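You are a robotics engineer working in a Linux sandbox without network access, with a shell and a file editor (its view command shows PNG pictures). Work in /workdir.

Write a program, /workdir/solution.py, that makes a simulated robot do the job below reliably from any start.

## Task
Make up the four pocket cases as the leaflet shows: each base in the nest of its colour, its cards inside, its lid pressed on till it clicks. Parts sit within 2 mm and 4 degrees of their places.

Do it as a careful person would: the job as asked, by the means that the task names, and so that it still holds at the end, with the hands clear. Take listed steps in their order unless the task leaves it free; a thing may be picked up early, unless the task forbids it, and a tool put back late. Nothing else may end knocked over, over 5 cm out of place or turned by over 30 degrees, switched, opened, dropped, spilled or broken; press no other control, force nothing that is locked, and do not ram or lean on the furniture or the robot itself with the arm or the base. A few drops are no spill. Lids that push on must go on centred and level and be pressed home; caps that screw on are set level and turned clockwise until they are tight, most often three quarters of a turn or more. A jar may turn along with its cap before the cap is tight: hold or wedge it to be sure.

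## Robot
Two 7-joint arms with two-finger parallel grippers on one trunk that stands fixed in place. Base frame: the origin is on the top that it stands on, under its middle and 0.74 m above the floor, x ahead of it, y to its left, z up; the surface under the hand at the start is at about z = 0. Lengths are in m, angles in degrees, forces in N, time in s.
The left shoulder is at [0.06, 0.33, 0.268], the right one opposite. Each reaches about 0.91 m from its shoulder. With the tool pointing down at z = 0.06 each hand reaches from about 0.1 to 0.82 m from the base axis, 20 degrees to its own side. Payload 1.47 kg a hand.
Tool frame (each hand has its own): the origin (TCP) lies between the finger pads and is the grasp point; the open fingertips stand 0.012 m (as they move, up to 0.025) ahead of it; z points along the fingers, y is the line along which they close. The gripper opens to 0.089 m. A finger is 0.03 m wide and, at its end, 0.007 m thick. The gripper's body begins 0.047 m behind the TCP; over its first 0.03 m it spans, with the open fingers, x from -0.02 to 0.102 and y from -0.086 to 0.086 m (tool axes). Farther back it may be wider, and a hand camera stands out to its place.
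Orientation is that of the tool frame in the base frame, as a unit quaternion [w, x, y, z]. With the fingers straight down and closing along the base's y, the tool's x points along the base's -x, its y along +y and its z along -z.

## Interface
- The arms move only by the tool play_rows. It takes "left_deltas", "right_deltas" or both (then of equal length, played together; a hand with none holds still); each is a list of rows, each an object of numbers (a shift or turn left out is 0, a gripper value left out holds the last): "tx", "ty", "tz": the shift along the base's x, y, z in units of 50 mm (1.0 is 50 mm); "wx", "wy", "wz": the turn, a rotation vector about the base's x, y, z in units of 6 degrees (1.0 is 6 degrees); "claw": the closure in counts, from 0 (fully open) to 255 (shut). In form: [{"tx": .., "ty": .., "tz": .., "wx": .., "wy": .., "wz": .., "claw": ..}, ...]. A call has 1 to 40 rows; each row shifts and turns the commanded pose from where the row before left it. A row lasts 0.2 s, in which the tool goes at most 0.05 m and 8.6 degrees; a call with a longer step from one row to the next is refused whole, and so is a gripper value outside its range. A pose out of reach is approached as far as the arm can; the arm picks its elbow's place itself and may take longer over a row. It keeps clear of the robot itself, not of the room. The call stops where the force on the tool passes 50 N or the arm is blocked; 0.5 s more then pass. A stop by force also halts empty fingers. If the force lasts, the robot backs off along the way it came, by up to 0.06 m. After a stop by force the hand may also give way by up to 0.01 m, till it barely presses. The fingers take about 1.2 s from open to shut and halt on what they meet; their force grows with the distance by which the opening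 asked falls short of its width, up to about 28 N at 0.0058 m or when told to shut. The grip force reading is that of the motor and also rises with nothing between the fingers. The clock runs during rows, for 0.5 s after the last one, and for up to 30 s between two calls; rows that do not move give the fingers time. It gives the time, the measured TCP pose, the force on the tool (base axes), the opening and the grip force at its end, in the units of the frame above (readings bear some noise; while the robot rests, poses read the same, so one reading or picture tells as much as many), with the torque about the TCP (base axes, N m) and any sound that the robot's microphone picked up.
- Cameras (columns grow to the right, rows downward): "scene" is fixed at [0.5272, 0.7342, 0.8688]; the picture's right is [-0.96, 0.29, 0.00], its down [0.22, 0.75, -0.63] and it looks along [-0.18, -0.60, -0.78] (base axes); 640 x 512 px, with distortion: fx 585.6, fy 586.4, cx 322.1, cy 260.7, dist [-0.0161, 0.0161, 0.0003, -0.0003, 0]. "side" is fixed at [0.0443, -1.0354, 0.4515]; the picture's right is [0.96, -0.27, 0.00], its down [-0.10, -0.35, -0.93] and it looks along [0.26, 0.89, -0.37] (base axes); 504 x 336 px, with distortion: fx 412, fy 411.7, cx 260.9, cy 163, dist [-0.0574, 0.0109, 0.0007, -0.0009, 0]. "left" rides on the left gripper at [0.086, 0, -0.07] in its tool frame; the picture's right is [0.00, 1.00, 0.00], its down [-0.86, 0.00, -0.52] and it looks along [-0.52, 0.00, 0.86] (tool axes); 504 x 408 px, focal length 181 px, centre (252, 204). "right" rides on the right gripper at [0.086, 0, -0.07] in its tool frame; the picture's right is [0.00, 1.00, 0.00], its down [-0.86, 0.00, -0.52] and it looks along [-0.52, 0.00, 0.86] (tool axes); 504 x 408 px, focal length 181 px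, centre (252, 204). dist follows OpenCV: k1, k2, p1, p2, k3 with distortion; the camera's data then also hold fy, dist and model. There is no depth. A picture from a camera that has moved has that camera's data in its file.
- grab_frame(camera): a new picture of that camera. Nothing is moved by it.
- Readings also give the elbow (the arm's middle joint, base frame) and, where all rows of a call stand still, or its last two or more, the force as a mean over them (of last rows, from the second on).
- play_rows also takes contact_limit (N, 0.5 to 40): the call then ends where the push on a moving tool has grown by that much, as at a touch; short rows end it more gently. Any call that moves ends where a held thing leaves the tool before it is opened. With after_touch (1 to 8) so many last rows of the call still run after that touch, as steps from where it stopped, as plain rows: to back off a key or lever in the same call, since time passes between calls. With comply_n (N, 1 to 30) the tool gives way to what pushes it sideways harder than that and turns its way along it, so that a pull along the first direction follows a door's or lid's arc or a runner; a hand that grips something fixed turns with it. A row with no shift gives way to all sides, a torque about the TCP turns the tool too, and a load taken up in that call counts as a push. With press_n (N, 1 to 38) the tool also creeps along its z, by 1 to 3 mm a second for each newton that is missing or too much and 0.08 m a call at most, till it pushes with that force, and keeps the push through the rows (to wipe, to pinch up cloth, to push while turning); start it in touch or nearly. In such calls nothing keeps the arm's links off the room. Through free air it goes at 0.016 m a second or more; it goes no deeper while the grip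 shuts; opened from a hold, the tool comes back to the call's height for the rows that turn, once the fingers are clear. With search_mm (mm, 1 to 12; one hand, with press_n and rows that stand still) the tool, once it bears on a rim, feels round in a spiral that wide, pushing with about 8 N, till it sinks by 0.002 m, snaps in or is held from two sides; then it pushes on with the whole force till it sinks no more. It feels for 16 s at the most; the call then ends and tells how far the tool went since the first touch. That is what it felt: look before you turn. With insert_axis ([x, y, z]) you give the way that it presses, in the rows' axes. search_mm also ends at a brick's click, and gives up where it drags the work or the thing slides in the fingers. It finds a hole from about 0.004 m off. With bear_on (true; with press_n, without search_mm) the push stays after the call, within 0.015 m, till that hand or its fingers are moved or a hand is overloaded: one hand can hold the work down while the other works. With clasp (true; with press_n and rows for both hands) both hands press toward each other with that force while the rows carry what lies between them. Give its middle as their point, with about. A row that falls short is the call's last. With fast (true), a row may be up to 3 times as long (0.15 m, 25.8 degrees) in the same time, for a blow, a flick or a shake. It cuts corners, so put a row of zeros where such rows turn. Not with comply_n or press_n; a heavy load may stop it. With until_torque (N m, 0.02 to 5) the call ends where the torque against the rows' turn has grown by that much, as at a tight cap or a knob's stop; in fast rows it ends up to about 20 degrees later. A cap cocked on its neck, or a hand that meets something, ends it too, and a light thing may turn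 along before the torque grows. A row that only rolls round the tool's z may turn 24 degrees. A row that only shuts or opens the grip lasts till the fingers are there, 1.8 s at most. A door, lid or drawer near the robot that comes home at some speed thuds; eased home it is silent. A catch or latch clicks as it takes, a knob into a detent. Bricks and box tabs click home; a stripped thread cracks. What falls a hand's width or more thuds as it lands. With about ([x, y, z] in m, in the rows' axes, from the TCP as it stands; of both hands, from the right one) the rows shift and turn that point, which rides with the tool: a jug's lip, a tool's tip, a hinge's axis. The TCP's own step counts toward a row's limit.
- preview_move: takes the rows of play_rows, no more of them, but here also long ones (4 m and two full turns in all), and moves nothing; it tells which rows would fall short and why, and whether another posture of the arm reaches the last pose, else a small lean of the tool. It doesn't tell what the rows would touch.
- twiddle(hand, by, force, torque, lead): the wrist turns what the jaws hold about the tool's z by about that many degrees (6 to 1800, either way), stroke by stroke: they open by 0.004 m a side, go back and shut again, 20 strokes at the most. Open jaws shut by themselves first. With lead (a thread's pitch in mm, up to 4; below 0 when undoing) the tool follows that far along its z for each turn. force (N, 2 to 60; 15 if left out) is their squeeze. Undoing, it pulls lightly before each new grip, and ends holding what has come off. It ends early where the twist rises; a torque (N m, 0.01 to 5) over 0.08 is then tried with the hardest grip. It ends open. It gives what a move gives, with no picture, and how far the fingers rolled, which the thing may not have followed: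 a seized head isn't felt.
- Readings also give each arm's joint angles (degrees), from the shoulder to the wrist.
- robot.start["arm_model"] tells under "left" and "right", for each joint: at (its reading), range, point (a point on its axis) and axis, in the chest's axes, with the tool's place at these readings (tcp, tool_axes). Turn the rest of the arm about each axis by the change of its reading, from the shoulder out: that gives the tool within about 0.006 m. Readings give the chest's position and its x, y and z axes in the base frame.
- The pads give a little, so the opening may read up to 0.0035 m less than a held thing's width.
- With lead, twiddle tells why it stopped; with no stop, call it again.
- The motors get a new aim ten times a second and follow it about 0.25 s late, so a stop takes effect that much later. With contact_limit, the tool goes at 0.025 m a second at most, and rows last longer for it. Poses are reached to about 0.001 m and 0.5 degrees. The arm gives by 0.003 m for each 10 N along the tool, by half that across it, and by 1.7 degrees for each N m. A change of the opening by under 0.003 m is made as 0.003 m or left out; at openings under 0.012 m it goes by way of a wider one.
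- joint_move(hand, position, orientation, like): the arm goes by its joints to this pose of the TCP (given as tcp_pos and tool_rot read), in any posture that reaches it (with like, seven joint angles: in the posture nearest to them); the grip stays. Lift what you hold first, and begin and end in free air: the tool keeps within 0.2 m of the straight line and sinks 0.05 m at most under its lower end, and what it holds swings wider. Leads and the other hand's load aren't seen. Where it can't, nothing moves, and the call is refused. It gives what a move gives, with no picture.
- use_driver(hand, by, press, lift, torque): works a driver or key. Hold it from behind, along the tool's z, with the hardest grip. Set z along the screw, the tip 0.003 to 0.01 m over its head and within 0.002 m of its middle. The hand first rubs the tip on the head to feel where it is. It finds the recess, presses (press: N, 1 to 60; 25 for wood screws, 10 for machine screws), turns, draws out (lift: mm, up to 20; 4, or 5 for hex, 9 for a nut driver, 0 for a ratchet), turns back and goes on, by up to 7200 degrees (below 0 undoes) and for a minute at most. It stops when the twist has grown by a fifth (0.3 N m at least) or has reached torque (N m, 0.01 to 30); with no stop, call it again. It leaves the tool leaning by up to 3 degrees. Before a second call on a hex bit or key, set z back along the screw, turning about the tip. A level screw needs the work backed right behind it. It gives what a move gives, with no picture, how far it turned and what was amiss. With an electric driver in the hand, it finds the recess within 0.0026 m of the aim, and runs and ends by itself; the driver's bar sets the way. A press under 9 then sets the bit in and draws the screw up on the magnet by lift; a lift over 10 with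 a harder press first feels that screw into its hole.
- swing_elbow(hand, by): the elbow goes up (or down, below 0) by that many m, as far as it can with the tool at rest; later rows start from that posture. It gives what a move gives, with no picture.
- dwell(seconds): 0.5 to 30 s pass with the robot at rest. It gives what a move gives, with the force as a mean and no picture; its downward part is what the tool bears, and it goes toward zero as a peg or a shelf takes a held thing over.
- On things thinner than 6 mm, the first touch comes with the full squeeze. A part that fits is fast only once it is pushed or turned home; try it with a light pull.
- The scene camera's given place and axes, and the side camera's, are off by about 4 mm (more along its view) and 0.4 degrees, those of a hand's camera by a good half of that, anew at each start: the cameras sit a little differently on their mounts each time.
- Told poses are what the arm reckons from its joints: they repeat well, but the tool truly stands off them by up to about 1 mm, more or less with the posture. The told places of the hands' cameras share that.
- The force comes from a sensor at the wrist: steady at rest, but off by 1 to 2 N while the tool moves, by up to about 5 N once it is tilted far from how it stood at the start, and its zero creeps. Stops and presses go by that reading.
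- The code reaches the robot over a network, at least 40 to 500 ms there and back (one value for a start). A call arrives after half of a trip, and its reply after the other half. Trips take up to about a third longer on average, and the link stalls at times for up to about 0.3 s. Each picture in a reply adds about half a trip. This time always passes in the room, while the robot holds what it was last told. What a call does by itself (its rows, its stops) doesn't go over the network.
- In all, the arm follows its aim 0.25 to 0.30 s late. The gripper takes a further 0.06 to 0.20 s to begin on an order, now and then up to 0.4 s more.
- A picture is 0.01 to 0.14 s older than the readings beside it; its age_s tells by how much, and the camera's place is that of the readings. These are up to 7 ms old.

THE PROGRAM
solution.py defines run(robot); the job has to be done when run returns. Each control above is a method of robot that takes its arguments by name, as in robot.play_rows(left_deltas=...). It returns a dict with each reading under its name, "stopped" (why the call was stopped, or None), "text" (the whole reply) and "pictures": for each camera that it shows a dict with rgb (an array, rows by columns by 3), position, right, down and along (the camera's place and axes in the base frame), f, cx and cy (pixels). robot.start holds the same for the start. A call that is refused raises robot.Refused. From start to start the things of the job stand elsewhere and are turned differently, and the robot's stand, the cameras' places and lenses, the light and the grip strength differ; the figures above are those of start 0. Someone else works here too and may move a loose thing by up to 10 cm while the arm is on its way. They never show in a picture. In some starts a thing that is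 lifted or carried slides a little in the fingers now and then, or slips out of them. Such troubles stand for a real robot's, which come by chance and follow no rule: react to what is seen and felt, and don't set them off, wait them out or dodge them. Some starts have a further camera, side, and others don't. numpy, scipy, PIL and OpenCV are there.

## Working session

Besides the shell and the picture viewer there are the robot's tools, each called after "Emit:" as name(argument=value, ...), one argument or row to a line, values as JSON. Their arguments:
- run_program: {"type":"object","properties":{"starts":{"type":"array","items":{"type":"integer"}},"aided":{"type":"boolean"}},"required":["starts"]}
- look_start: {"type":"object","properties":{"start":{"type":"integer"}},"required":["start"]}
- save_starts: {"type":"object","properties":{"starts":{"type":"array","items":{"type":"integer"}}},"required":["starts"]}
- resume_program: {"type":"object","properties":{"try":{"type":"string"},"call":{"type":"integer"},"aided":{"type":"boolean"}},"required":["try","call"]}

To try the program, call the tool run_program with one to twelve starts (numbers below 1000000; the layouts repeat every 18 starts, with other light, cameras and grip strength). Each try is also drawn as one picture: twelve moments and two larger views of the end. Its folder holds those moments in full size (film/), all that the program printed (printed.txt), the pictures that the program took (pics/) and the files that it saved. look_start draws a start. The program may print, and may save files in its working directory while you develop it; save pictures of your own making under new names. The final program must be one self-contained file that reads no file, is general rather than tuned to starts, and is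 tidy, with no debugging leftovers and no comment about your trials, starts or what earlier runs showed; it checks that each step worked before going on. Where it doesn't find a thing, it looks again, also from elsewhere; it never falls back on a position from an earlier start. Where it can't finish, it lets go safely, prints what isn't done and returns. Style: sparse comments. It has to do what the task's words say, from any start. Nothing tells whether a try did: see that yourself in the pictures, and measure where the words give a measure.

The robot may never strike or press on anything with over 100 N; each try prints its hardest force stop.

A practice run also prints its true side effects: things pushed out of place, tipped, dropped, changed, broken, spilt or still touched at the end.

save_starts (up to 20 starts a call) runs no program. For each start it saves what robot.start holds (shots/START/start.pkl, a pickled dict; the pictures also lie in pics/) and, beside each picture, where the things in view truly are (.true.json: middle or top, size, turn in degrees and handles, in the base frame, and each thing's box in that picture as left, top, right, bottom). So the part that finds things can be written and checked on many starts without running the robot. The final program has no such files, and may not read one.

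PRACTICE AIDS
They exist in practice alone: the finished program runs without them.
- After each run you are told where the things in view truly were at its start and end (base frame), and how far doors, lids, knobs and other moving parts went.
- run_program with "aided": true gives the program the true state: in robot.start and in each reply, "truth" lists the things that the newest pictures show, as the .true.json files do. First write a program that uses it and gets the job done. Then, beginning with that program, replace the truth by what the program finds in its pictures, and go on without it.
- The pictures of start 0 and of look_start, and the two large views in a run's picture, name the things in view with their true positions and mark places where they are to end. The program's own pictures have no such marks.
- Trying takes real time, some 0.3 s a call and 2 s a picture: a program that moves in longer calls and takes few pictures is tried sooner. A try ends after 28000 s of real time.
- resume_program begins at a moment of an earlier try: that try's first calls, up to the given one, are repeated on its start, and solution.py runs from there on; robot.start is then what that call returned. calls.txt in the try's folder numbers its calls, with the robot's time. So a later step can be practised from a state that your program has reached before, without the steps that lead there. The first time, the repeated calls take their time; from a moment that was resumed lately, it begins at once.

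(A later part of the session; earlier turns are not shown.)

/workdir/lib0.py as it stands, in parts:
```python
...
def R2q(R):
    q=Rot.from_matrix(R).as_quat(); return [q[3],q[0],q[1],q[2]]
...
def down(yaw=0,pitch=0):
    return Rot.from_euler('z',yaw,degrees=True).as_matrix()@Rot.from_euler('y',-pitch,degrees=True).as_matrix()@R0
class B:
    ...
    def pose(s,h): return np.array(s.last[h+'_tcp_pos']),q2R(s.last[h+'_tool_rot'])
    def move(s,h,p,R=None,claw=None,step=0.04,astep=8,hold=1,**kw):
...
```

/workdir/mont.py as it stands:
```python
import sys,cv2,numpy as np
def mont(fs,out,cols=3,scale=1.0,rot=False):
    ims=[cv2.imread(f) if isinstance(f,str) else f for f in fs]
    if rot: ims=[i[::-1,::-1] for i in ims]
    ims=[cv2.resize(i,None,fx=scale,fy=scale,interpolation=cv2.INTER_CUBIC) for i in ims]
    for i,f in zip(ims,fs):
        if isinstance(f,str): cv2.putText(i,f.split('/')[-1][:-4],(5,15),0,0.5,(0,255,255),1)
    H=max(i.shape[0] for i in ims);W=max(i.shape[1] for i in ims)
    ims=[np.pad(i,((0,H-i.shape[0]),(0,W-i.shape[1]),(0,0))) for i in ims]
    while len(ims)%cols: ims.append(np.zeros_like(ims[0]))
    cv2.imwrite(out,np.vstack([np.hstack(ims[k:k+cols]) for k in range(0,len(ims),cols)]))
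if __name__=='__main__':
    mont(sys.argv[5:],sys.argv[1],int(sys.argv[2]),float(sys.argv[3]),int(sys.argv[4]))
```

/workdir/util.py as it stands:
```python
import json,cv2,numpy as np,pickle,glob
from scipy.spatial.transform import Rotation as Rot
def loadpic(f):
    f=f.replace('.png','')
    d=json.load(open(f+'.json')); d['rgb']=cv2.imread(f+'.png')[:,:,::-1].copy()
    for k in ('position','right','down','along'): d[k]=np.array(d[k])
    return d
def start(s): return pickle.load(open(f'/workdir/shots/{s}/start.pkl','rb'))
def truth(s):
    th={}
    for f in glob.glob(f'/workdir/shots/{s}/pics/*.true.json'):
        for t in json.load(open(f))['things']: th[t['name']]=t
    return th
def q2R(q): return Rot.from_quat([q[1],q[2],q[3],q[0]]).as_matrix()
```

View /workdir/a.png

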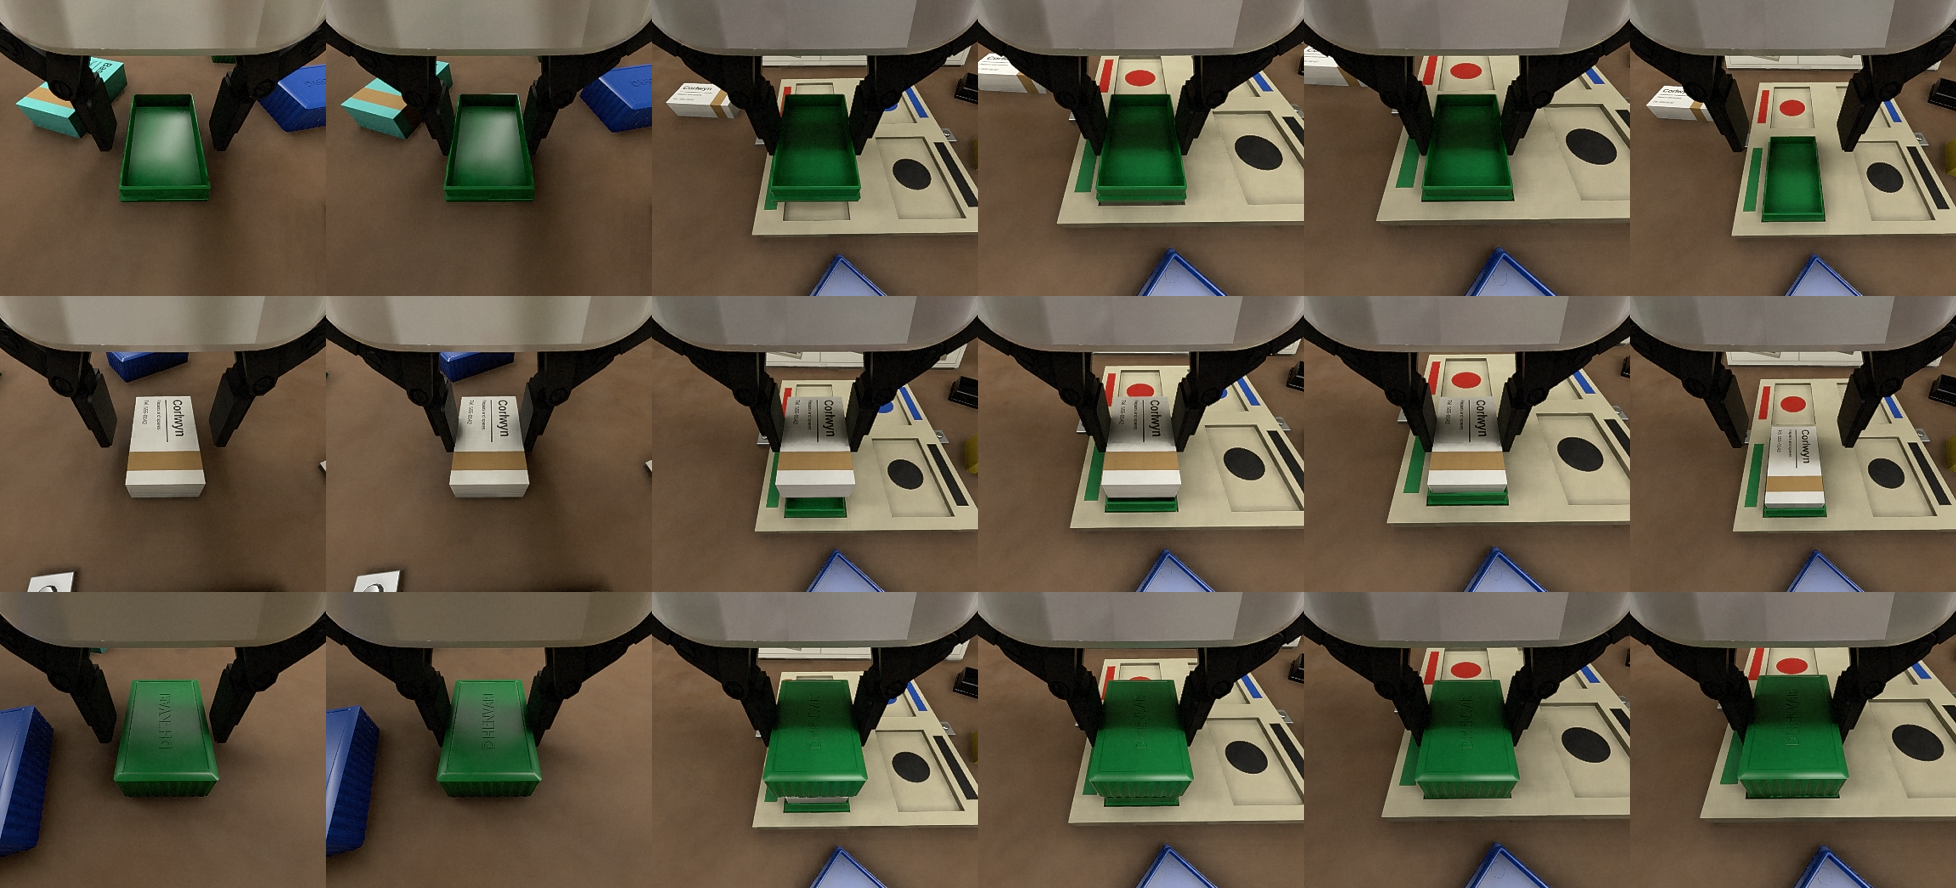

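```bash
cd /workdir; python3 - <<'EOF'
from util import *
P=[]
for s in range(18):
    for n,t in truth(s).items():
        if n=='leaflet': continue
        x,y,_=t['centre']
        if min(np.hypot(x-.06,abs(y)-.33),np.hypot(x,y)+.07)<.235: P.append((s,n.split()[0]+' '+n.split()[-1],x,y,t['yaw']+90))
print(len(P))
open('solution.py','w').write(open('lib0.py').read()+f'\nP={P}\n'+'''
SH={'left':np.array([.06,.33]),'right':np.array([.06,-.33])}
def pol(h,az,r,z): return np.r_[SH[h]+r*np.array([np.cos(np.radians(az)),np.sin(np.radians(az))]),z]
def like(h,az,j7=0): return [-az if h=='left' else az,-15,0,135,0,60,j7]
def run(robot):
    b=B(robot); out=[]
    def jm(h,az,r,z,j7=0):
        t=time.time()
        b.last=robot.joint_move(hand=h,position=list(pol(h,az,r,z)),orientation=R2q(down(az+180+(j7 if h=='left' else -j7))),like=like(h,az,j7)); print(h,b.last[h+'_joint angles'],b.last['time_s'],time.time()-t,b.last[h+'_tcp_pos'])
    b.last=robot.play_rows(left_deltas=[{'claw':50}],right_deltas=[{'claw':50}])
    for h,o in (('left','right'),('right','left')):
        jm(o,0,.3,.25);jm(o,80 if o=='left' else -80,.3,.25); jm(h,0,.33,.15)
        print(b.last['text'])
        p0,Rs=b.pose(h)
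        for s,n,x,y,ax in P:
            d=np.array([x,y])-SH[h]; r=np.hypot(*d); az=np.degrees(np.arctan2(d[1],d[0]))
            if r>.8: continue
            for flip in (0,180):
                rel=(ax+flip-az)%360
                for pitch in (0,-15,-30,-42,15):
                    if r>.3 and pitch: continue
                    if pitch<0 and np.cos(np.radians(rel))<-.5 or pitch>0 and np.cos(np.radians(rel))>-.3: continue
                    poses=[(pol(h,az*k,.33+(max(r,.3)-.33)*k,.15),down(az*k+180+(rel-180)*k)) for k in (.25,.5,.75,1)]
                    R=down(az+rel,pitch); g=np.array([x,y,.03])
                    poses+=[(g-R[:,2]*.06,R),(g,R)]
                    rows=[];pa,Ra=p0,Rs
                    for p,Rb in poses:
                        w=Rot.from_matrix(Rb@Ra.T).as_rotvec(degrees=True)/6; dd=(p-pa)/.05
                        rows.append(dict(zip('tx ty tz wx wy wz'.split(),map(float,np.r_[dd,w])))); pa,Ra=p,Rb
                    try: txt=robot.preview_move(**{h+'_deltas':rows})['text']
                    except robot.Refused as e: txt='REF '+str(e)
                    out.append((s,n,x,y,h,round(r,3),round(az),round(rel),pitch,txt))
                    if 'every row' in txt: break
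    pickle.dump(out,open('prev.pkl','wb'))
''')
EOF
```

```text
73
```

Emit:
run_program(
  starts=[6],
)

```text
start 6: the program ran to its end; ended at 62 s after 416 calls; force stops 0; side effects: none; picture: runs/007_start6/film.png
truly, at the start (base frame, m): red pocket case base middle [0.162, -0.076, 0.009], turned -141.0 degrees; white card pack middle [0.499, 0.336, 0.011], turned -29.0 degrees; blue pocket case base middle [0.134, 0.158, 0.009], turned 86.0 degrees; yellow card pack middle [0.259, -0.377, 0.011], turned -34.0 degrees; green pocket case base middle [0.369, 0.262, 0.009], turned -88.0 degrees; pink card pack middle [0.226, -0.21, 0.011], turned 12.0 degrees; black pocket case base middle [0.439, -0.123, 0.009], turned 95.0 degrees; teal card pack middle [0.423, 0.577, 0.011], turned -96.0 degrees; red pocket case lid middle [0.428, -0.489, 0.013], turned -97.0 degrees; blue pocket case lid middle [0.456, 0.473, 0.013], turned -88.0 degrees; green pocket case lid middle [0.239, 0.376, 0.013], turned 162.0 degrees; black pocket case lid middle [0.382, -0.252, 0.013], turned 155.0 degrees; leaflet middle [0.65, -0.005, 0.133], turned -92.0 degrees
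truly, at the end (base frame, m): red pocket case base middle [0.162, -0.076, 0.009], turned -141.0 degrees; white card pack middle [0.499, 0.336, 0.011], turned -29.0 degrees; blue pocket case base middle [0.134, 0.158, 0.009], turned 86.0 degrees; yellow card pack middle [0.259, -0.377, 0.011], turned -34.0 degrees; green pocket case base middle [0.369, 0.262, 0.009], turned -88.0 degrees; pink card pack middle [0.226, -0.21, 0.011], turned 12.0 degrees; black pocket case base middle [0.439, -0.123, 0.009], turned 95.0 degrees; teal card pack middle [0.423, 0.577, 0.011], turned -96.0 degrees; red pocket case lid middle [0.428, -0.489, 0.013], turned -97.0 degrees; blue pocket case lid middle [0.456, 0.473, 0.013], turned -88.0 degrees; green pocket case lid middle [0.239, 0.376, 0.013], turned 162.0 degrees; black pocket case lid middle [0.382, -0.252, 0.013], turned 155.0 degrees; leaflet middle [0.65, -0.005, 0.133], turned -92.0 degrees
right [-0.1, -34.9, 0.0, 144.5, 0.1, 70.4, 0.1] 4.8 2.5850391387939453 [0.36, -0.3303, 0.2503]
right [-78.1, -35.0, -1.7, 144.5, -1.1, 70.4, 0.9] 7.1 2.459381580352783 [0.1113, -0.6258, 0.2501]
left [0.2, -21.0, -0.2, 151.5, -0.1, 49.7, 0.3] 10.7 2.7494869232177734 [0.3902, 0.3306, 0.1503]
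time_s: 10.7
left_tcp_pos: [0.3902, 0.3306, 0.1503]
left_tool_rot: [0.0, 1.0, 0.003, -0.002]
left_ft_force: [-0.2, -0.3, 0.3]
left_moment: [0.04, -0.03, 0.0]
left_opening: 0.0721
left_grasp_force: 0.1
left_joint angles: [0.2, -21.0, -0.2, 151.5, -0.1, 49.7, 0.3]
left_elbow: [0.0041, 0.3299, 0.5599]
right_tcp_pos: [0.1122, -0.6258, 0.25]
right_tool_rot: [0.0, 0.766, -0.643, 0.001]
right_ft_force: [-0.2, 0.1, 0.3]
right_moment: [-0.02, -0.03, 0.0]
right_opening: 0.0721
right_grasp_force: 0.0
right_joint angles: [-77.9, -34.9, -1.8, 144.5, -1.0, 70.4, 1.0]
right_elbow: [0.0319, -0.2081, 0.538]
chest position: [0.0001, 0.0002, 0.2681]
chest axes: [[1.0, 0.0, 0.0], [0.0, 1.0, 0.0], [0.0, 0.0, 1.0]]
left [0.2, -35.0, -0.1, 144.6, -0.1, 70.4, 0.3] 33.7 1.2901709079742432 [0.3595, 0.3299, 0.2497]
left [-77.7, -35.2, -2.1, 144.7, -1.2, 70.3, 0.9] 36.2 1.5288190841674805 [0.1114, 0.6251, 0.2495]
right [-0.1, -21.2, 0.4, 151.6, -0.2, 49.6, 0.2] 38.5 1.4141535758972168 [0.3898, -0.3295, 0.1504]
time_s: 38.5
left_tcp_pos: [0.1119, 0.6251, 0.2495]
left_tool_rot: [-0.001, 0.767, 0.641, 0.001]
left_ft_force: [0.2, -0.1, -0.1]
left_moment: [0.02, 0.03, 0.0]
left_opening: 0.0721
left_grasp_force: 0.0
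left_joint angles: [-77.6, -35.2, -2.0, 144.7, -1.2, 70.3, 1.0]
left_elbow: [0.0309, 0.2078, 0.5379]
right_tcp_pos: [0.3898, -0.3295, 0.1504]
right_tool_rot: [0.003, 1.0, 0.002, 0.0]
right_ft_force: [0.4, -0.6, 0.3]
right_moment: [0.1, 0.05, -0.01]
right_opening: 0.0721
right_grasp_force: 0.0
right_joint angles: [-0.1, -21.2, 0.4, 151.6, -0.2, 49.6, 0.2]
right_elbow: [0.0032, -0.33, 0.5598]
chest position: [0.0001, 0.0002, 0.2681]
chest axes: [[1.0, 0.0001, 0.0], [-0.0001, 1.0, 0.0], [0.0, 0.0, 1.0]]
```

```bash
cd /workdir; d=$(ls -d runs/* | tail -1); grep -E "^(left|right) \[" $d/printed.txt; python3 - $d <<'EOF'
import pickle,sys,re,collections
o=pickle.load(open(sys.argv[1]+'/prev.pkl','rb'))
G=collections.defaultdict(list)
for s,n,x,y,h,r,az,rel,p,t in o: G[s,n,x,y].append((h,r,az,rel,p,t))
print(len(o))
for k,v in G.items():
    ok0=[a for a in v if 'every row' in a[5] and a[4]==0]
    print(k,' '.join(f"{h[0]}{int(r*100)}/{rel}/{p}" for h,r,az,rel,p,t in v if 'every row' in t), '' if ok0 else '<<<<')
EOF
```

```text
right [-0.1, -34.9, 0.0, 144.5, 0.1, 70.4, 0.1] 4.8 2.5850391387939453 [0.36, -0.3303, 0.2503]
right [-78.1, -35.0, -1.7, 144.5, -1.1, 70.4, 0.9] 7.1 2.459381580352783 [0.1113, -0.6258, 0.2501]
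left [0.2, -21.0, -0.2, 151.5, -0.1, 49.7, 0.3] 10.7 2.7494869232177734 [0.3902, 0.3306, 0.1503]
left [0.2, -35.0, -0.1, 144.6, -0.1, 70.4, 0.3] 33.7 1.2901709079742432 [0.3595, 0.3299, 0.2497]
left [-77.7, -35.2, -2.1, 144.7, -1.2, 70.3, 0.9] 36.2 1.5288190841674805 [0.1114, 0.6251, 0.2495]
right [-0.1, -21.2, 0.4, 151.6, -0.2, 49.6, 0.2] 38.5 1.4141535758972168 [0.3898, -0.3295, 0.1504]
409
(0, 'red base', 0.146, -0.161) r19/263/0 r19/83/0 
(0, 'blue base', 0.086, 0.192) l14/182/15 l14/2/-30 <<<<
(0, 'pink pack', 0.231, -0.361) r17/218/15 r17/38/-15 <<<<
(1, 'blue base', 0.144, 0.209) l14/7/-15 l14/187/15 <<<<
(1, 'pink pack', 0.131, -0.194) r15/242/15 r15/62/-15 <<<<
(1, 'red lid', 0.202, -0.418) r16/258/-30 r16/78/-15 <<<<
(1, 'green lid', 0.132, 0.458) l14/65/-15 l14/245/15 <<<<
(2, 'red base', 0.114, -0.072) l40/169/0 l40/349/0 r26/9/0 r26/189/0 
(2, 'blue base', 0.215, 0.229) l18/211/0 l18/31/0 r57/103/0 r57/283/0 
(2, 'pink pack', 0.215, -0.184) l53/262/0 l53/82/0 r21/146/0 r21/326/0 
(2, 'teal pack', 0.268, 0.352) l20/285/0 l20/105/0 r71/218/0 r71/38/0 
(2, 'red lid', 0.22, -0.427) r18/95/0 r18/275/0 
(2, 'green lid', 0.109, 0.448) l12/145/15 l12/325/-30 <<<<
(3, 'blue base', 0.274, 0.344) l21/109/0 l21/289/0 r70/41/0 r70/221/0 
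(3, 'yellow pack', 0.067, -0.204)  <<<<
(3, 'pink pack', 0.277, -0.282) l64/325/0 l64/145/0 r22/243/0 r22/63/0 
(3, 'teal pack', 0.176, 0.412) l14/65/-15 l14/245/15 <<<<
(3, 'red lid', 0.148, 0.058) l28/184/0 l28/4/0 r39/35/0 r39/215/0 
(4, 'red base', 0.286, -0.354) r22/198/0 r22/18/0 
(4, 'blue base', 0.148, -0.002) l34/37/0 l34/217/0 r34/247/0 r34/67/0 
(4, 'green lid', 0.143, 0.145) l20/188/0 l20/8/0 r48/42/0 r48/222/0 
(5, 'red lid', 0.122, -0.45) r13/284/-30 <<<<
(5, 'green lid', 0.241, 0.27) l19/102/0 l19/282/0 r62/11/0 
(6, 'blue base', 0.134, 0.158) l18/243/0 l18/63/0 
(6, 'yellow pack', 0.259, -0.377) r20/69/0 r20/249/0 
(6, 'pink pack', 0.226, -0.21) l56/175/0 l56/355/0 r20/66/0 r20/246/0 
(6, 'green lid', 0.239, 0.376) l18/238/0 l18/58/0 
(7, 'red base', 0.136, -0.009) l34/12/0 l34/192/0 r33/218/0 r33/38/0 
(7, 'blue base', 0.26, 0.392) l20/223/0 l20/43/0 
(7, 'teal pack', 0.118, 0.441)  <<<<
(7, 'red lid', 0.06, -0.14) r19/124/0 r19/304/0 
(7, 'black lid', 0.097, 0.12) l21/331/0 l21/151/0 r45/166/0 r45/346/0 
(8, 'red base', 0.12, -0.096) l43/268/0 l43/88/0 r24/110/0 r24/290/0 
(8, 'blue base', 0.215, 0.34) l15/127/15 l15/307/-15 <<<<
(8, 'pink pack', 0.163, -0.198) r16/300/-15 r16/120/15 <<<<
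(8, 'teal pack', 0.019, 0.459) l13/341/-30 l13/161/15 <<<<
(8, 'red lid', 0.227, -0.338) r16/320/-15 r16/140/15 <<<<
(9, 'red base', 0.193, -0.207) r18/116/-42 r18/296/0 
(9, 'teal pack', 0.218, 0.288) l16/354/-15 l16/174/15 <<<<
(10, 'pink pack', 0.199, -0.443) r17/165/0 r17/345/0 
(10, 'green lid', 0.12, 0.173) l16/88/-15 l16/268/-30 <<<<
(11, 'red base', 0.112, -0.009) r32/193/0 
(11, 'blue base', 0.187, 0.248) l15/294/-15 l15/114/15 <<<<
(11, 'pink pack', 0.036, -0.204)  <<<<
(11, 'teal pack', 0.188, 0.372) l13/318/-30 l13/138/15 <<<<
(11, 'red lid', 0.205, -0.367) r15/128/15 r15/308/-15 <<<<
(12, 'blue base', 0.163, 0.165) l19/288/0 l19/108/0 r50/332/0 
(12, 'pink pack', 0.124, 0.022) l31/115/0 l31/295/0 r35/317/0 r35/137/0 
(12, 'teal pack', 0.198, 0.473) l19/218/0 l19/38/0 
(12, 'red lid', 0.104, -0.193) r14/206/15 r14/26/-15 <<<<
(13, 'blue base', 0.191, -0.186) l53/290/0 l53/110/0 r19/166/0 r19/346/0 
(13, 'blue lid', 0.163, 0.194) l17/142/15 l17/322/-15 <<<<
(13, 'green lid', 0.0, 0.125) r45/123/0 r45/303/0 
(14, 'red base', 0.2, -0.324) r14/61/-30 r14/241/15 <<<<
(14, 'pink pack', 0.145, -0.463) r15/351/-15 r15/171/15 <<<<
(14, 'teal pack', 0.095, 0.035)  <<<<
(14, 'green lid', 0.225, 0.237) l18/101/0 l18/281/0 r59/358/0 
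(15, 'red base', 0.096, -0.217)  <<<<
(15, 'pink pack', 0.252, -0.384) r19/288/0 r19/108/0 
(15, 'black base', 0.232, -0.245) l60/354/0 r19/255/0 r19/75/0 
(15, 'teal pack', 0.193, 0.24) l16/46/-15 l16/226/15 <<<<
(15, 'green lid', 0.187, 0.383)  <<<<
(16, 'red base', 0.108, 0.077) l25/71/0 l25/251/0 r41/269/0 r41/89/0 
(16, 'blue base', 0.239, 0.306) l18/171/0 l18/351/-15 
(16, 'yellow pack', 0.291, -0.313) l68/281/0 l68/101/0 r23/207/0 r23/27/0 
(16, 'red lid', 0.154, -0.2) r16/248/15 r16/68/-15 <<<<
(16, 'green lid', 0.185, 0.507) l21/258/0 l21/78/0 
(17, 'red base', 0.224, -0.436) r19/302/0 r19/122/0 
(17, 'white pack', 0.268, 0.25) l22/8/0 l22/188/0 r61/97/0 
(17, 'blue base', 0.099, -0.181) r15/148/15 r15/328/-15 <<<<
(17, 'teal pack', 0.126, 0.031) l30/313/0 l30/133/0 r36/155/0 r36/335/0 
(4, 'pink pack', 0.252, -0.46) r23/39/0 r23/219/0 
(17, 'pink pack', 0.103, -0.469) r14/29/-15 r14/209/15 <<<<
```

```bash
cd /workdir; python3 - <<'EOF'
import pickle,sys,re,collections
o=pickle.load(open('runs/007_start6/prev.pkl','rb'))
for s,n,x,y,h,r,az,rel,p,t in o:
    if (s,n) in ((3,'yellow pack'),(7,'teal pack'),(14,'teal pack'),(15,'green lid'),(15,'red base')):
        t=t.replace(' hand would fall short','').replace('no clear posture reaches the last pose from here','NOPOST').replace(' degrees about the base axes','').replace(' (1 is at the shoulder)','').replace('it does with the tool turned by','lean').replace("the arm would meet the robot's body",'BODY')
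        print(s,h[0],r,az,rel,p,t[5:230])
EOF
python3 - <<'EOF'
from util import *
import mont
ims=[]
for s,c,box in ((0,'scene',(400,80,560,240)),(9,'scene',(120,280,280,440)),(10,'scene',(340,340,500,500)),(1,'scene',(150,110,310,270)),(5,'scene',(20,220,180,380)),(13,'side',(0,0,504,336))):
    im=start(s)['pictures'][c]['rgb'][box[1]:box[3],box[0]:box[2],::-1]; k=3 if c=='scene' else 1.2
    ims.append(cv2.resize((255*(im/255.)**.6).astype('u1'),None,fx=k,fy=k,interpolation=cv2.INTER_CUBIC))
mont.mont(ims,'a.png',3)
EOF
```

```text
3 l 0.534 -89 276 0  row 4, 5, 6 (row 4: the arm would meet the other arm; short by 0.1 m and 1.0 degrees; NOPOST; lean [-19.0, -24.0, 0.0])
3 l 0.534 -89 96 0  row 4, 5, 6 (row 4: the arm would meet the other arm; short by 0.099 m and 21.0 degrees; NOPOST; lean [-30.0, -3.0, 0.0])
7 l 0.125 62 288 0  row 5, 6 (row 5: BODY; short by 0.026 m and 0.0 degrees; NOPOST; lean [-30.0, 5.0, 0.0])
7 l 0.125 62 288 -15  row 6 (row 6: BODY; short by 0.058 m and 0.0 degrees; NOPOST; lean [-28.0, 5.0, 8.0])
7 l 0.125 62 288 -30  row 6 (row 6: BODY; short by 0.026 m and 0.0 degrees; NOPOST; lean [-13.0, 2.0, 8.0])
7 l 0.125 62 288 -42  row 6 (row 6: BODY; short by 0.009 m and 0.0 degrees; NOPOST; lean [-11.0, 2.0, 10.0])
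7 l 0.125 62 108 0  row 5, 6 (row 5: BODY; short by 0.026 m and 0.0 degrees; NOPOST; lean [-30.0, 5.0, 0.0])
7 l 0.125 62 108 -15  row 5, 6 (row 5: joint 2, 4 at its end; short by 0.034 m and 3.0 degrees; NOPOST; lean [-28.0, 5.0, -8.0])
7 l 0.125 62 108 -30  row 5, 6 (row 5: BODY; short by 0.036 m and 5.0 degrees; NOPOST; lean [-25.0, 5.0, -15.0])
7 l 0.125 62 108 -42  row 5, 6 (row 5: BODY; short by 0.032 m and 7.0 degrees; NOPOST; lean [-22.0, 4.0, -20.0])
7 l 0.125 62 108 15  row 6 (row 6: BODY; short by 0.06 m and 0.0 degrees; NOPOST; lean [-29.0, 5.0, 8.0])
14 l 0.297 -83 359 0  row 6 (row 6: BODY; short by 0.03 m and 0.0 degrees; NOPOST)
14 l 0.297 -83 359 -15  row 6 (row 6: BODY; short by 0.033 m and 0.0 degrees; NOPOST)
14 l 0.297 -83 359 -30  row 6 (row 6: BODY; short by 0.036 m and 0.0 degrees; NOPOST)
14 l 0.297 -83 359 -42  row 6 (row 6: BODY; short by 0.041 m and 0.0 degrees; NOPOST)
14 l 0.297 -83 179 0  row 6 (row 6: BODY; short by 0.03 m and 0.0 degrees; NOPOST)
14 l 0.297 -83 179 15  row 6 (row 6: BODY; short by 0.033 m and 0.0 degrees; NOPOST)
15 l 0.548 -86 98 0  row 4, 5, 6 (row 4: the arm would meet the other arm; short by 0.09 m and 19.0 degrees; NOPOST)
15 l 0.548 -86 278 0  row 4, 5, 6 (row 4: the arm would meet the other arm; short by 0.091 m and 1.0 degrees; NOPOST)
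15 l 0.138 23 98 0  row 5, 6 (row 5: BODY; short by 0.019 m and 0.0 degrees; NOPOST; lean [-29.0, 7.0, 0.0])
15 l 0.138 23 98 -15  row 5, 6 (row 5: BODY; short by 0.022 m and 2.0 degrees; NOPOST; lean [-29.0, 7.0, -6.0])
15 l 0.138 23 98 -30  row 5, 6 (row 5: BODY; short by 0.013 m and 2.0 degrees; NOPOST; lean [-28.0, 5.0, -11.0])
15 l 0.138 23 98 -42  row 6 (row 6: BODY; short by 0.043 m and 0.0 degrees; NOPOST; lean [-6.0, 10.0, -10.0])
15 l 0.138 23 278 0  row 5, 6 (row 5: BODY; short by 0.019 m and 0.0 degrees; NOPOST; lean [-15.0, 26.0, 0.0])
15 l 0.138 23 278 -15  row 6 (row 6: BODY; short by 0.061 m and 0.0 degrees; NOPOST; lean [-7.0, 12.0, 4.0])
15 l 0.138 23 278 -30  row 6 (row 6: BODY; short by 0.028 m and 0.0 degrees; NOPOST; lean [-7.0, 11.0, 8.0])
15 l 0.138 23 278 -42  row 6 (row 6: BODY; short by 0.029 m and 0.0 degrees; NOPOST; lean [-6.0, 10.0, 10.0])
3 r 0.126 87 100 0 : row 5, 6 (row 5: joint 2, 4 at its end; short by 0.02 m and 0.0 degrees; NOPOST; lean [-19.0, -24.0, 0.0])
3 r 0.126 87 100 -15 : row 5, 6 (row 5: BODY; short by 0.028 m and 2.0 degrees; NOPOST; lean [-29.0, -3.0, -8.0])
3 r 0.126 87 100 -30 : row 5, 6 (row 5: BODY; short by 0.029 m and 4.0 degrees; NOPOST; lean [-26.0, -3.0, -15.0])
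3 r 0.126 87 100 -42 : row 5, 6 (row 5: BODY; short by 0.02 m and 4.0 degrees; NOPOST; lean [-22.0, -3.0, -20.0])
3 r 0.126 87 280 0 : row 5, 6 (row 5: joint 2, 4 at its end; short by 0.018 m and 0.0 degrees; NOPOST; lean [-30.0, -4.0, 0.0])
3 r 0.126 87 280 -15 : row 5, 6 (row 5: BODY; short by 0.023 m and 2.0 degrees; NOPOST; lean [-14.0, -2.0, 4.0])
3 r 0.126 87 280 -30 : row 6 (row 6: BODY; short by 0.026 m and 0.0 degrees; NOPOST; lean [-13.0, -2.0, 8.0])
3 r 0.126 87 280 -42 : row 6 (row 6: BODY; short by 0.016 m and 0.0 degrees; NOPOST; lean [-11.0, -1.0, 10.0])
7 r 0.773 86 264 0 : row 4, 5, 6 (row 4: the arm would meet the other arm; short by 0.153 m and 22.0 degrees; NOPOST)
7 r 0.773 86 84 0 : row 4, 5, 6 (row 4: the arm would meet the other arm; short by 0.167 m and 1.0 degrees; NOPOST)
14 r 0.367 85 191 0 : row 6 (row 6: BODY; short by 0.029 m and 0.0 degrees; NOPOST)
14 r 0.367 85 11 0 : row 6 (row 6: BODY; short by 0.03 m and 0.0 degrees; NOPOST)
15 r 0.119 72 300 0 : row 5, 6 (row 5: joint 2, 4 at its end; short by 0.024 m and 0.0 degrees; NOPOST)
15 r 0.119 72 300 -15 : row 6 (row 6: BODY; short by 0.026 m and 0.0 degrees; NOPOST)
15 r 0.119 72 300 -30 : row 6 (row 6: BODY; short by 0.013 m and 0.0 degrees; NOPOST; lean [-25.0, -5.0, 15.0])
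15 r 0.119 72 300 -42 : row 6 (row 6: BODY; short by 0.01 m and 0.0 degrees; NOPOST; lean [-22.0, -5.0, 20.0])
15 r 0.119 72 120 0 : row 5, 6 (row 5: joint 2, 4 at its end; short by 0.026 m and 0.0 degrees; NOPOST)
15 r 0.119 72 120 -15 : row 5, 6 (row 5: joint 2, 4 at its end; short by 0.047 m and 4.0 degrees; NOPOST)
15 r 0.119 72 120 -30 : row 5, 6 (row 5: BODY; short by 0.047 m and 7.0 degrees; NOPOST)
15 r 0.119 72 120 -42 : row 5, 6 (row 5: BODY; short by 0.057 m and 11.0 degrees; NOPOST)
15 r 0.119 72 120 15 : row 6 (row 6: joint 4 at its end; short by 0.028 m and 0.0 degrees; NOPOST)
15 r 0.724 80 41 0 : row 4, 5, 6 (row 4: the arm would meet the other arm; short by 0.078 m and 4.0 degrees; NOPOST)
15 r 0.724 80 221 0 : row 4, 5, 6 (row 4: the arm would meet the other arm; short by 0.077 m and 9.0 degrees; NOPOST)
```

View /workdir/a.png

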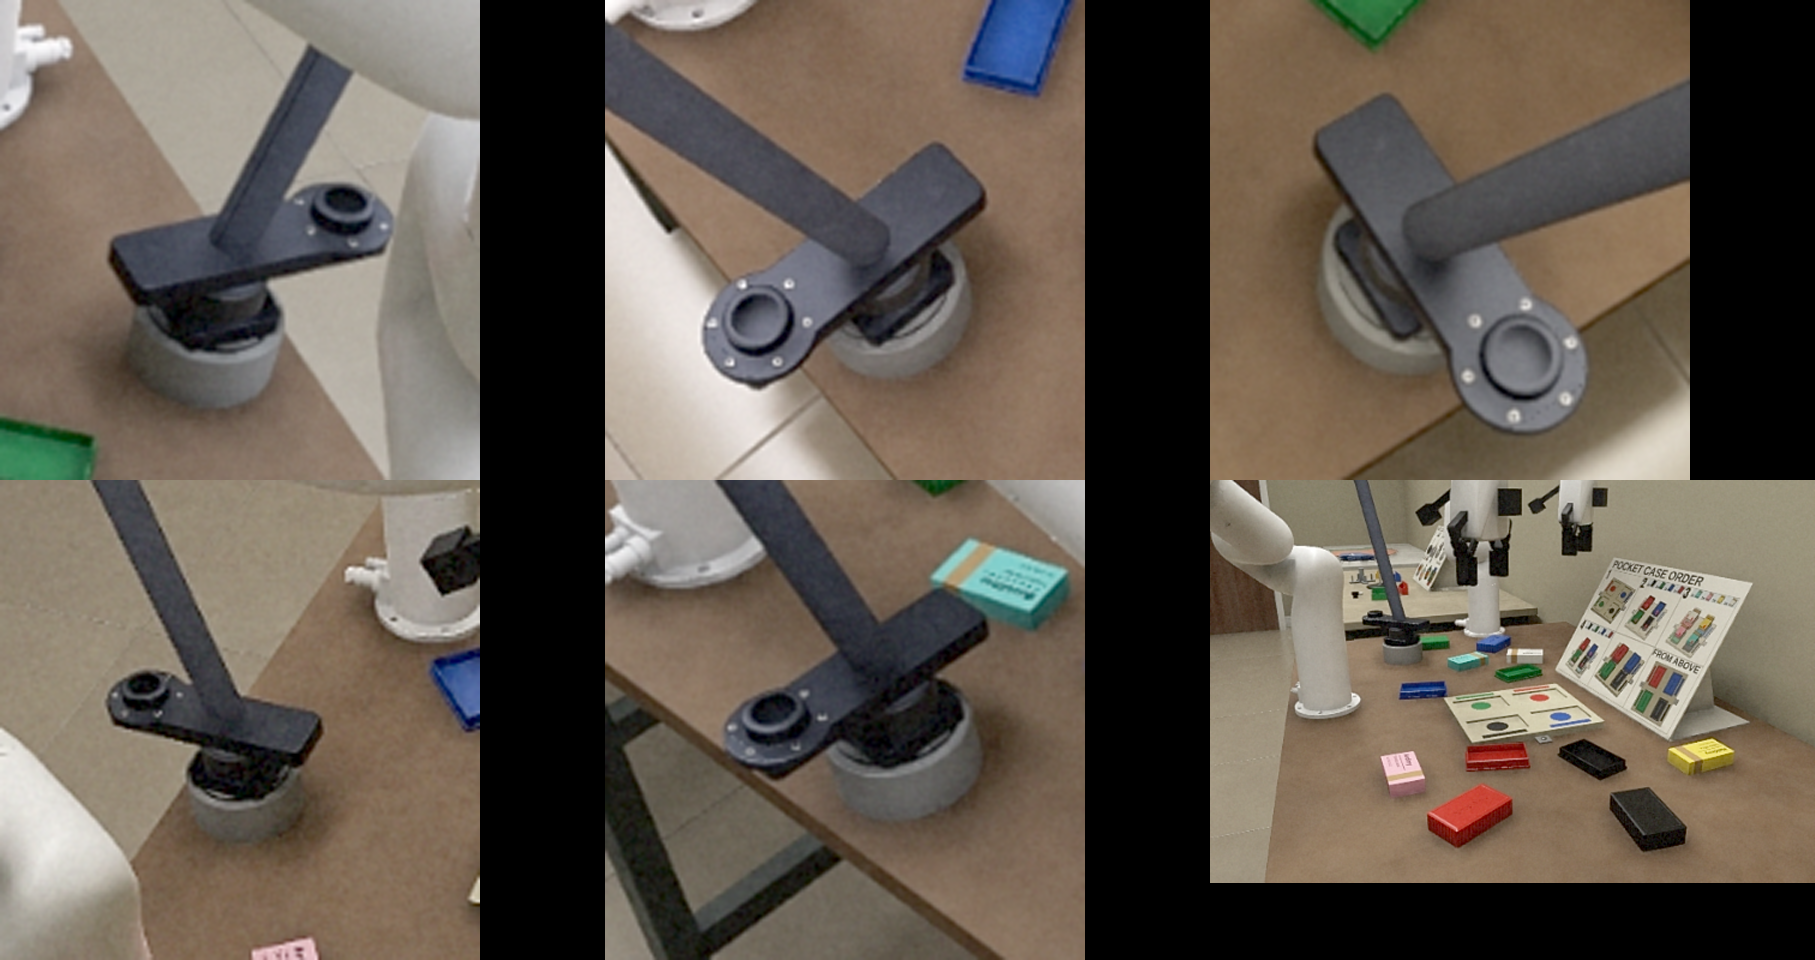

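```bash
cd /workdir; cat lib0.py > solution.py; cat >> solution.py <<'EOF'
def run(robot):
    b=B(robot); h='left'
    b.move(h,[0.36,0.1,0.12],down(0))
    p0,R0_=b.pose(h); cmd=p0.copy()
    def step(d,n=1,tag='',**kw):
        nonlocal cmd
        d=np.array(d)/1000; cmd=cmd+d
        b.last=robot.play_rows(left_deltas=[dict(tx=d[0]/n/.05,ty=d[1]/n/.05,tz=d[2]/n/.05)]*n,**kw)
        p,R=b.pose(h); print(tag,d*1000,'err',np.round((p-cmd)*1000,1),np.round(Rot.from_matrix(R@R0_.T).as_rotvec(degrees=True),1),b.last['left_joint angles'])
    for k in range(6): step([0,0,-5])
    for k in range(8): step([0,0,-1])
    for k in range(10): step([0.2,0,0])
    for k in range(4): step([0,0,5]);step([0,0,-5])
    for k in range(6): step([0,0,-2],2,'cl',contact_limit=5)
    for k in range(4): step([0,0,2],2,'comply',comply_n=5)
    for k in range(3): step([0,0,0],3,'still')
    for k in range(4): step([0,0,-.1],1,'tiny')
EOF
```

```text
(no output)
```

Emit:
run_program(
  starts=[6],
)

```text
start 6: the program ran to its end; ended at 46 s after 50 calls; force stops 0; side effects: none; picture: runs/008_start6/film.png
truly, at the start (base frame, m): red pocket case base middle [0.162, -0.076, 0.009], turned -141.0 degrees; white card pack middle [0.499, 0.336, 0.011], turned -29.0 degrees; blue pocket case base middle [0.134, 0.158, 0.009], turned 86.0 degrees; yellow card pack middle [0.259, -0.377, 0.011], turned -34.0 degrees; green pocket case base middle [0.369, 0.262, 0.009], turned -88.0 degrees; pink card pack middle [0.226, -0.21, 0.011], turned 12.0 degrees; black pocket case base middle [0.439, -0.123, 0.009], turned 95.0 degrees; teal card pack middle [0.423, 0.577, 0.011], turned -96.0 degrees; red pocket case lid middle [0.428, -0.489, 0.013], turned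 -97.0 degrees; blue pocket case lid middle [0.456, 0.473, 0.013], turned -88.0 degrees; green pocket case lid middle [0.239, 0.376, 0.013], turned 162.0 degrees; black pocket case lid middle [0.382, -0.252, 0.013], turned 155.0 degrees; leaflet middle [0.65, -0.005, 0.133], turned -92.0 degrees
truly, at the end (base frame, m): red pocket case base middle [0.162, -0.076, 0.009], turned -141.0 degrees; white card pack middle [0.499, 0.336, 0.011], turned -29.0 degrees; blue pocket case base middle [0.134, 0.158, 0.009], turned 86.0 degrees; yellow card pack middle [0.259, -0.377, 0.011], turned -34.0 degrees; green pocket case base middle [0.369, 0.262, 0.009], turned -88.0 degrees; pink card pack middle [0.226, -0.21, 0.011], turned 12.0 degrees; black pocket case base middle [0.439, -0.123, 0.009], turned 95.0 degrees; teal card pack middle [0.423, 0.577, 0.011], turned -96.0 degrees; red pocket case lid middle [0.428, -0.489, 0.013], turned -97.0 degrees; blue pocket case lid middle [0.456, 0.473, 0.013], turned -88.0 degrees; green pocket case lid middle [0.239, 0.376, 0.013], turned 162.0 degrees; black pocket case lid middle [0.382, -0.252, 0.013], turned 155.0 degrees; leaflet middle [0.65, -0.005, 0.133], turned -92.0 degrees
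.  -0.3  0.1] [ 0.   0.  -0.1] [60.0, -3.1, -22.8, 146.4, -2.0, 36.4, -141.2]
 [ 0.  0. -5.] err [ 0.5 -0.7  0.4] [0. 0. 0.] [60.0, -2.1, -22.8, 146.5, -1.4, 35.5, -141.6]
 [0. 0. 5.] err [ 0.1 -0.5  0.3] [ 0.   0.  -0.1] [59.9, -3.1, -22.7, 146.4, -2.0, 36.5, -141.2]
 [ 0.  0. -5.] err [ 0.3 -0.5 -0.5] [0. 0. 0.] [59.9, -2.0, -22.7, 146.5, -1.4, 35.4, -141.6]
 [0. 0. 5.] err [-0.1 -0.3 -0.4] [ 0.   0.  -0.1] [59.8, -3.0, -22.6, 146.5, -2.0, 36.3, -141.2]
 [ 0.  0. -5.] err [ 0.1 -0.2  0. ] [ 0.   0.  -0.1] [59.8, -2.2, -22.6, 146.6, -1.5, 35.5, -141.5]
 [0. 0. 5.] err [ 0.2 -0.2  0.1] [ 0.   0.  -0.1] [59.7, -3.0, -22.5, 146.4, -1.9, 36.4, -141.2]
 [ 0.  0. -5.] err [-0.2 -0.7  0.6] [ 0.   0.  -0.1] [59.7, -2.3, -22.4, 146.6, -1.5, 35.5, -141.5]
cl [ 0.  0. -2.] err [-0.1 -0.7 -0.1] [ 0.   0.  -0.1] [59.7, -1.8, -22.4, 146.7, -1.2, 35.1, -141.7]
cl [ 0.  0. -2.] err [ 0.  -1.  -0.2] [ 0.   0.  -0.1] [59.7, -1.4, -22.4, 146.7, -0.9, 34.6, -141.9]
cl [ 0.  0. -2.] err [ 0.3 -0.1 -0.5] [ 0.   0.  -0.1] [59.6, -1.1, -22.5, 146.8, -0.7, 34.2, -142.2]
cl [ 0.  0. -2.] err [0.3 0.1 0.6] [ 0.   0.  -0.1] [59.6, -0.9, -22.4, 146.9, -0.6, 34.0, -142.3]
cl [ 0.  0. -2.] err [ 0.3 -0.1  0.2] [ 0.   0.  -0.1] [59.6, -0.5, -22.4, 146.9, -0.3, 33.6, -142.5]
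cl [ 0.  0. -2.] err [-0.3 -0.2  0. ] [ 0.   0.  -0.1] [59.6, -0.2, -22.3, 147.1, -0.2, 33.1, -142.5]
comply [0. 0. 2.] err [-0.3 -0.2  0.4] [0. 0. 0.] [59.6, -0.6, -22.3, 147.0, -0.4, 33.5, -142.3]
comply [0. 0. 2.] err [-0.2 -0.6  0.4] [0. 0. 0.] [59.6, -0.9, -22.3, 146.9, -0.6, 33.9, -142.1]
comply [0. 0. 2.] err [-0.3 -0.2  0.1] [ 0.   0.  -0.1] [59.5, -1.2, -22.3, 146.9, -0.8, 34.3, -142.0]
comply [0. 0. 2.] err [-0.1 -0.4  0.1] [ 0.   0.  -0.1] [59.5, -1.6, -22.2, 146.8, -1.0, 34.7, -141.8]
still [0. 0. 0.] err [ 0.  -0.4  0.1] [ 0.   0.  -0.1] [59.5, -1.5, -22.2, 146.8, -1.0, 34.7, -141.8]
still [0. 0. 0.] err [ 0.  -0.4  0.1] [ 0.   0.  -0.1] [59.5, -1.5, -22.2, 146.8, -1.0, 34.7, -141.9]
still [0. 0. 0.] err [ 0.  -0.4  0.1] [ 0.   0.  -0.1] [59.5, -1.5, -22.2, 146.8, -1.0, 34.7, -141.8]
tiny [ 0.   0.  -0.1] err [ 0.  -0.4  0.2] [ 0.   0.  -0.1] [59.5, -1.5, -22.2, 146.8, -1.0, 34.7, -141.9]
tiny [ 0.   0.  -0.1] err [ 0.  -0.4  0.3] [ 0.   0.  -0.1] [59.5, -1.5, -22.2, 146.8, -1.0, 34.7, -141.8]
tiny [ 0.   0.  -0.1] err [ 0.  -0.4  0.4] [ 0.   0.  -0.1] [59.5, -1.5, -22.2, 146.8, -1.0, 34.7, -141.9]
tiny [ 0.   0.  -0.1] err [ 0.  -0.4  0.5] [ 0.   0.  -0.1] [59.5, -1.5, -22.2, 146.8, -1.0, 34.7, -141.8]
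```

```bash
cd /workdir; d=$(ls -d runs/* | tail -1); head -30 $d/printed.txt | cut -c1-130
```

```text
move left [0.36 0.1  0.12] err mm [ 0.   0.1 -0.3] ang [0.   0.   0.11] None [] t 2.0 F [0.2, -0.3, 0.1] op 0.0887 0.1 J [60.1, -8
 [ 0.  0. -5.] err [ 0.3 -0.3  0.1] [0. 0. 0.] [60.1, -7.6, -22.7, 145.1, -4.4, 42.0, -139.2]
 [ 0.  0. -5.] err [ 0.3 -0.5 -0.3] [ 0.   0.  -0.1] [60.1, -6.8, -22.8, 145.5, -4.0, 40.9, -139.4]
 [ 0.  0. -5.] err [ 0.3 -0.4 -0.1] [ 0.   0.  -0.1] [60.1, -6.1, -22.8, 145.8, -3.7, 39.9, -139.7]
 [ 0.  0. -5.] err [ 0.2 -0.3  0. ] [ 0.   0.  -0.1] [60.1, -5.4, -22.8, 146.1, -3.3, 39.0, -140.0]
 [ 0.  0. -5.] err [-0.1 -0.1 -0.1] [ 0.   0.  -0.1] [60.1, -4.6, -22.9, 146.3, -2.9, 37.9, -140.3]
 [ 0.  0. -5.] err [ 0.3 -0.2 -0.2] [ 0.   0.  -0.1] [60.2, -3.7, -22.9, 146.5, -2.4, 37.0, -140.7]
 [ 0.  0. -1.] err [ 0.1 -0.3 -0.3] [ 0.   0.  -0.1] [60.2, -3.6, -22.9, 146.6, -2.3, 36.7, -140.7]
 [ 0.  0. -1.] err [ 0.3 -0.1 -0.6] [ 0.   0.  -0.1] [60.2, -3.4, -22.9, 146.7, -2.2, 36.5, -140.8]
 [ 0.  0. -1.] err [ 0.3 -0.1  0.5] [ 0.   0.  -0.1] [60.2, -3.4, -22.9, 146.7, -2.2, 36.5, -140.8]
 [ 0.  0. -1.] err [ 0.4 -0.3  0.6] [ 0.   0.  -0.1] [60.2, -3.2, -22.9, 146.7, -2.1, 36.3, -140.9]
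 [ 0.  0. -1.] err [ 0.  -0.1  0.5] [ 0.   0.  -0.1] [60.2, -3.1, -22.8, 146.8, -2.0, 36.1, -141.0]
 [ 0.  0. -1.] err [ 0.2 -0.1  0.5] [ 0.   0.  -0.1] [60.2, -2.9, -22.8, 146.8, -1.9, 35.9, -141.0]
 [ 0.  0. -1.] err [0.1 0.1 0.5] [ 0.   0.  -0.1] [60.2, -2.7, -22.8, 146.9, -1.8, 35.7, -141.1]
 [ 0.  0. -1.] err [ 0.  -0.1  0.3] [ 0.   0.  -0.1] [60.2, -2.6, -22.8, 146.9, -1.7, 35.4, -141.2]
 [0.2 0.  0. ] err [-0.2 -0.1  0.4] [ 0.   0.  -0.1] [60.2, -2.6, -22.8, 146.9, -1.7, 35.4, -141.2]
 [0.2 0.  0. ] err [-0.4 -0.1  0.4] [ 0.   0.  -0.1] [60.2, -2.6, -22.8, 146.9, -1.7, 35.4, -141.2]
 [0.2 0.  0. ] err [ 0.5 -0.2  0.4] [0. 0. 0.] [60.1, -2.4, -22.9, 146.8, -1.6, 35.5, -141.4]
 [0.2 0.  0. ] err [ 0.2 -0.2  0.3] [ 0.   0.  -0.1] [60.1, -2.4, -22.9, 146.8, -1.6, 35.4, -141.4]
 [0.2 0.  0. ] err [ 0.  -0.2  0.4] [ 0.   0.  -0.1] [60.1, -2.4, -22.9, 146.8, -1.6, 35.4, -141.4]
 [0.2 0.  0. ] err [-0.2 -0.2  0.4] [ 0.   0.  -0.1] [60.1, -2.4, -22.9, 146.8, -1.6, 35.4, -141.4]
 [0.2 0.  0. ] err [-0.4 -0.2  0.4] [ 0.   0.  -0.1] [60.1, -2.4, -22.9, 146.8, -1.6, 35.4, -141.4]
 [0.2 0.  0. ] err [ 0.7 -0.3  0.1] [0. 0. 0.] [60.1, -2.2, -22.9, 146.6, -1.5, 35.5, -141.5]
 [0.2 0.  0. ] err [ 0.4 -0.3  0. ] [ 0.   0.  -0.1] [60.1, -2.3, -22.9, 146.6, -1.5, 35.5, -141.5]
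 [0.2 0.  0. ] err [ 0.2 -0.3  0. ] [ 0.   0.  -0.1] [60.1, -2.2, -22.9, 146.6, -1.5, 35.5, -141.5]
 [0. 0. 5.] err [ 0.  -0.3  0.1] [ 0.   0.  -0.1] [60.0, -3.1, -22.8, 146.4, -2.0, 36.4, -141.2]
 [ 0.  0. -5.] err [ 0.5 -0.7  0.4] [0. 0. 0.] [60.0, -2.1, -22.8, 146.5, -1.4, 35.5, -141.6]
 [0. 0. 5.] err [ 0.1 -0.5  0.3] [ 0.   0.  -0.1] [59.9, -3.1, -22.7, 146.4, -2.0, 36.5, -141.2]
 [ 0.  0. -5.] err [ 0.3 -0.5 -0.5] [0. 0. 0.] [59.9, -2.0, -22.7, 146.5, -1.4, 35.4, -141.6]
 [0. 0. 5.] err [-0.1 -0.3 -0.4] [ 0.   0.  -0.1] [59.8, -3.0, -22.6, 146.5, -2.0, 36.3, -141.2]
```

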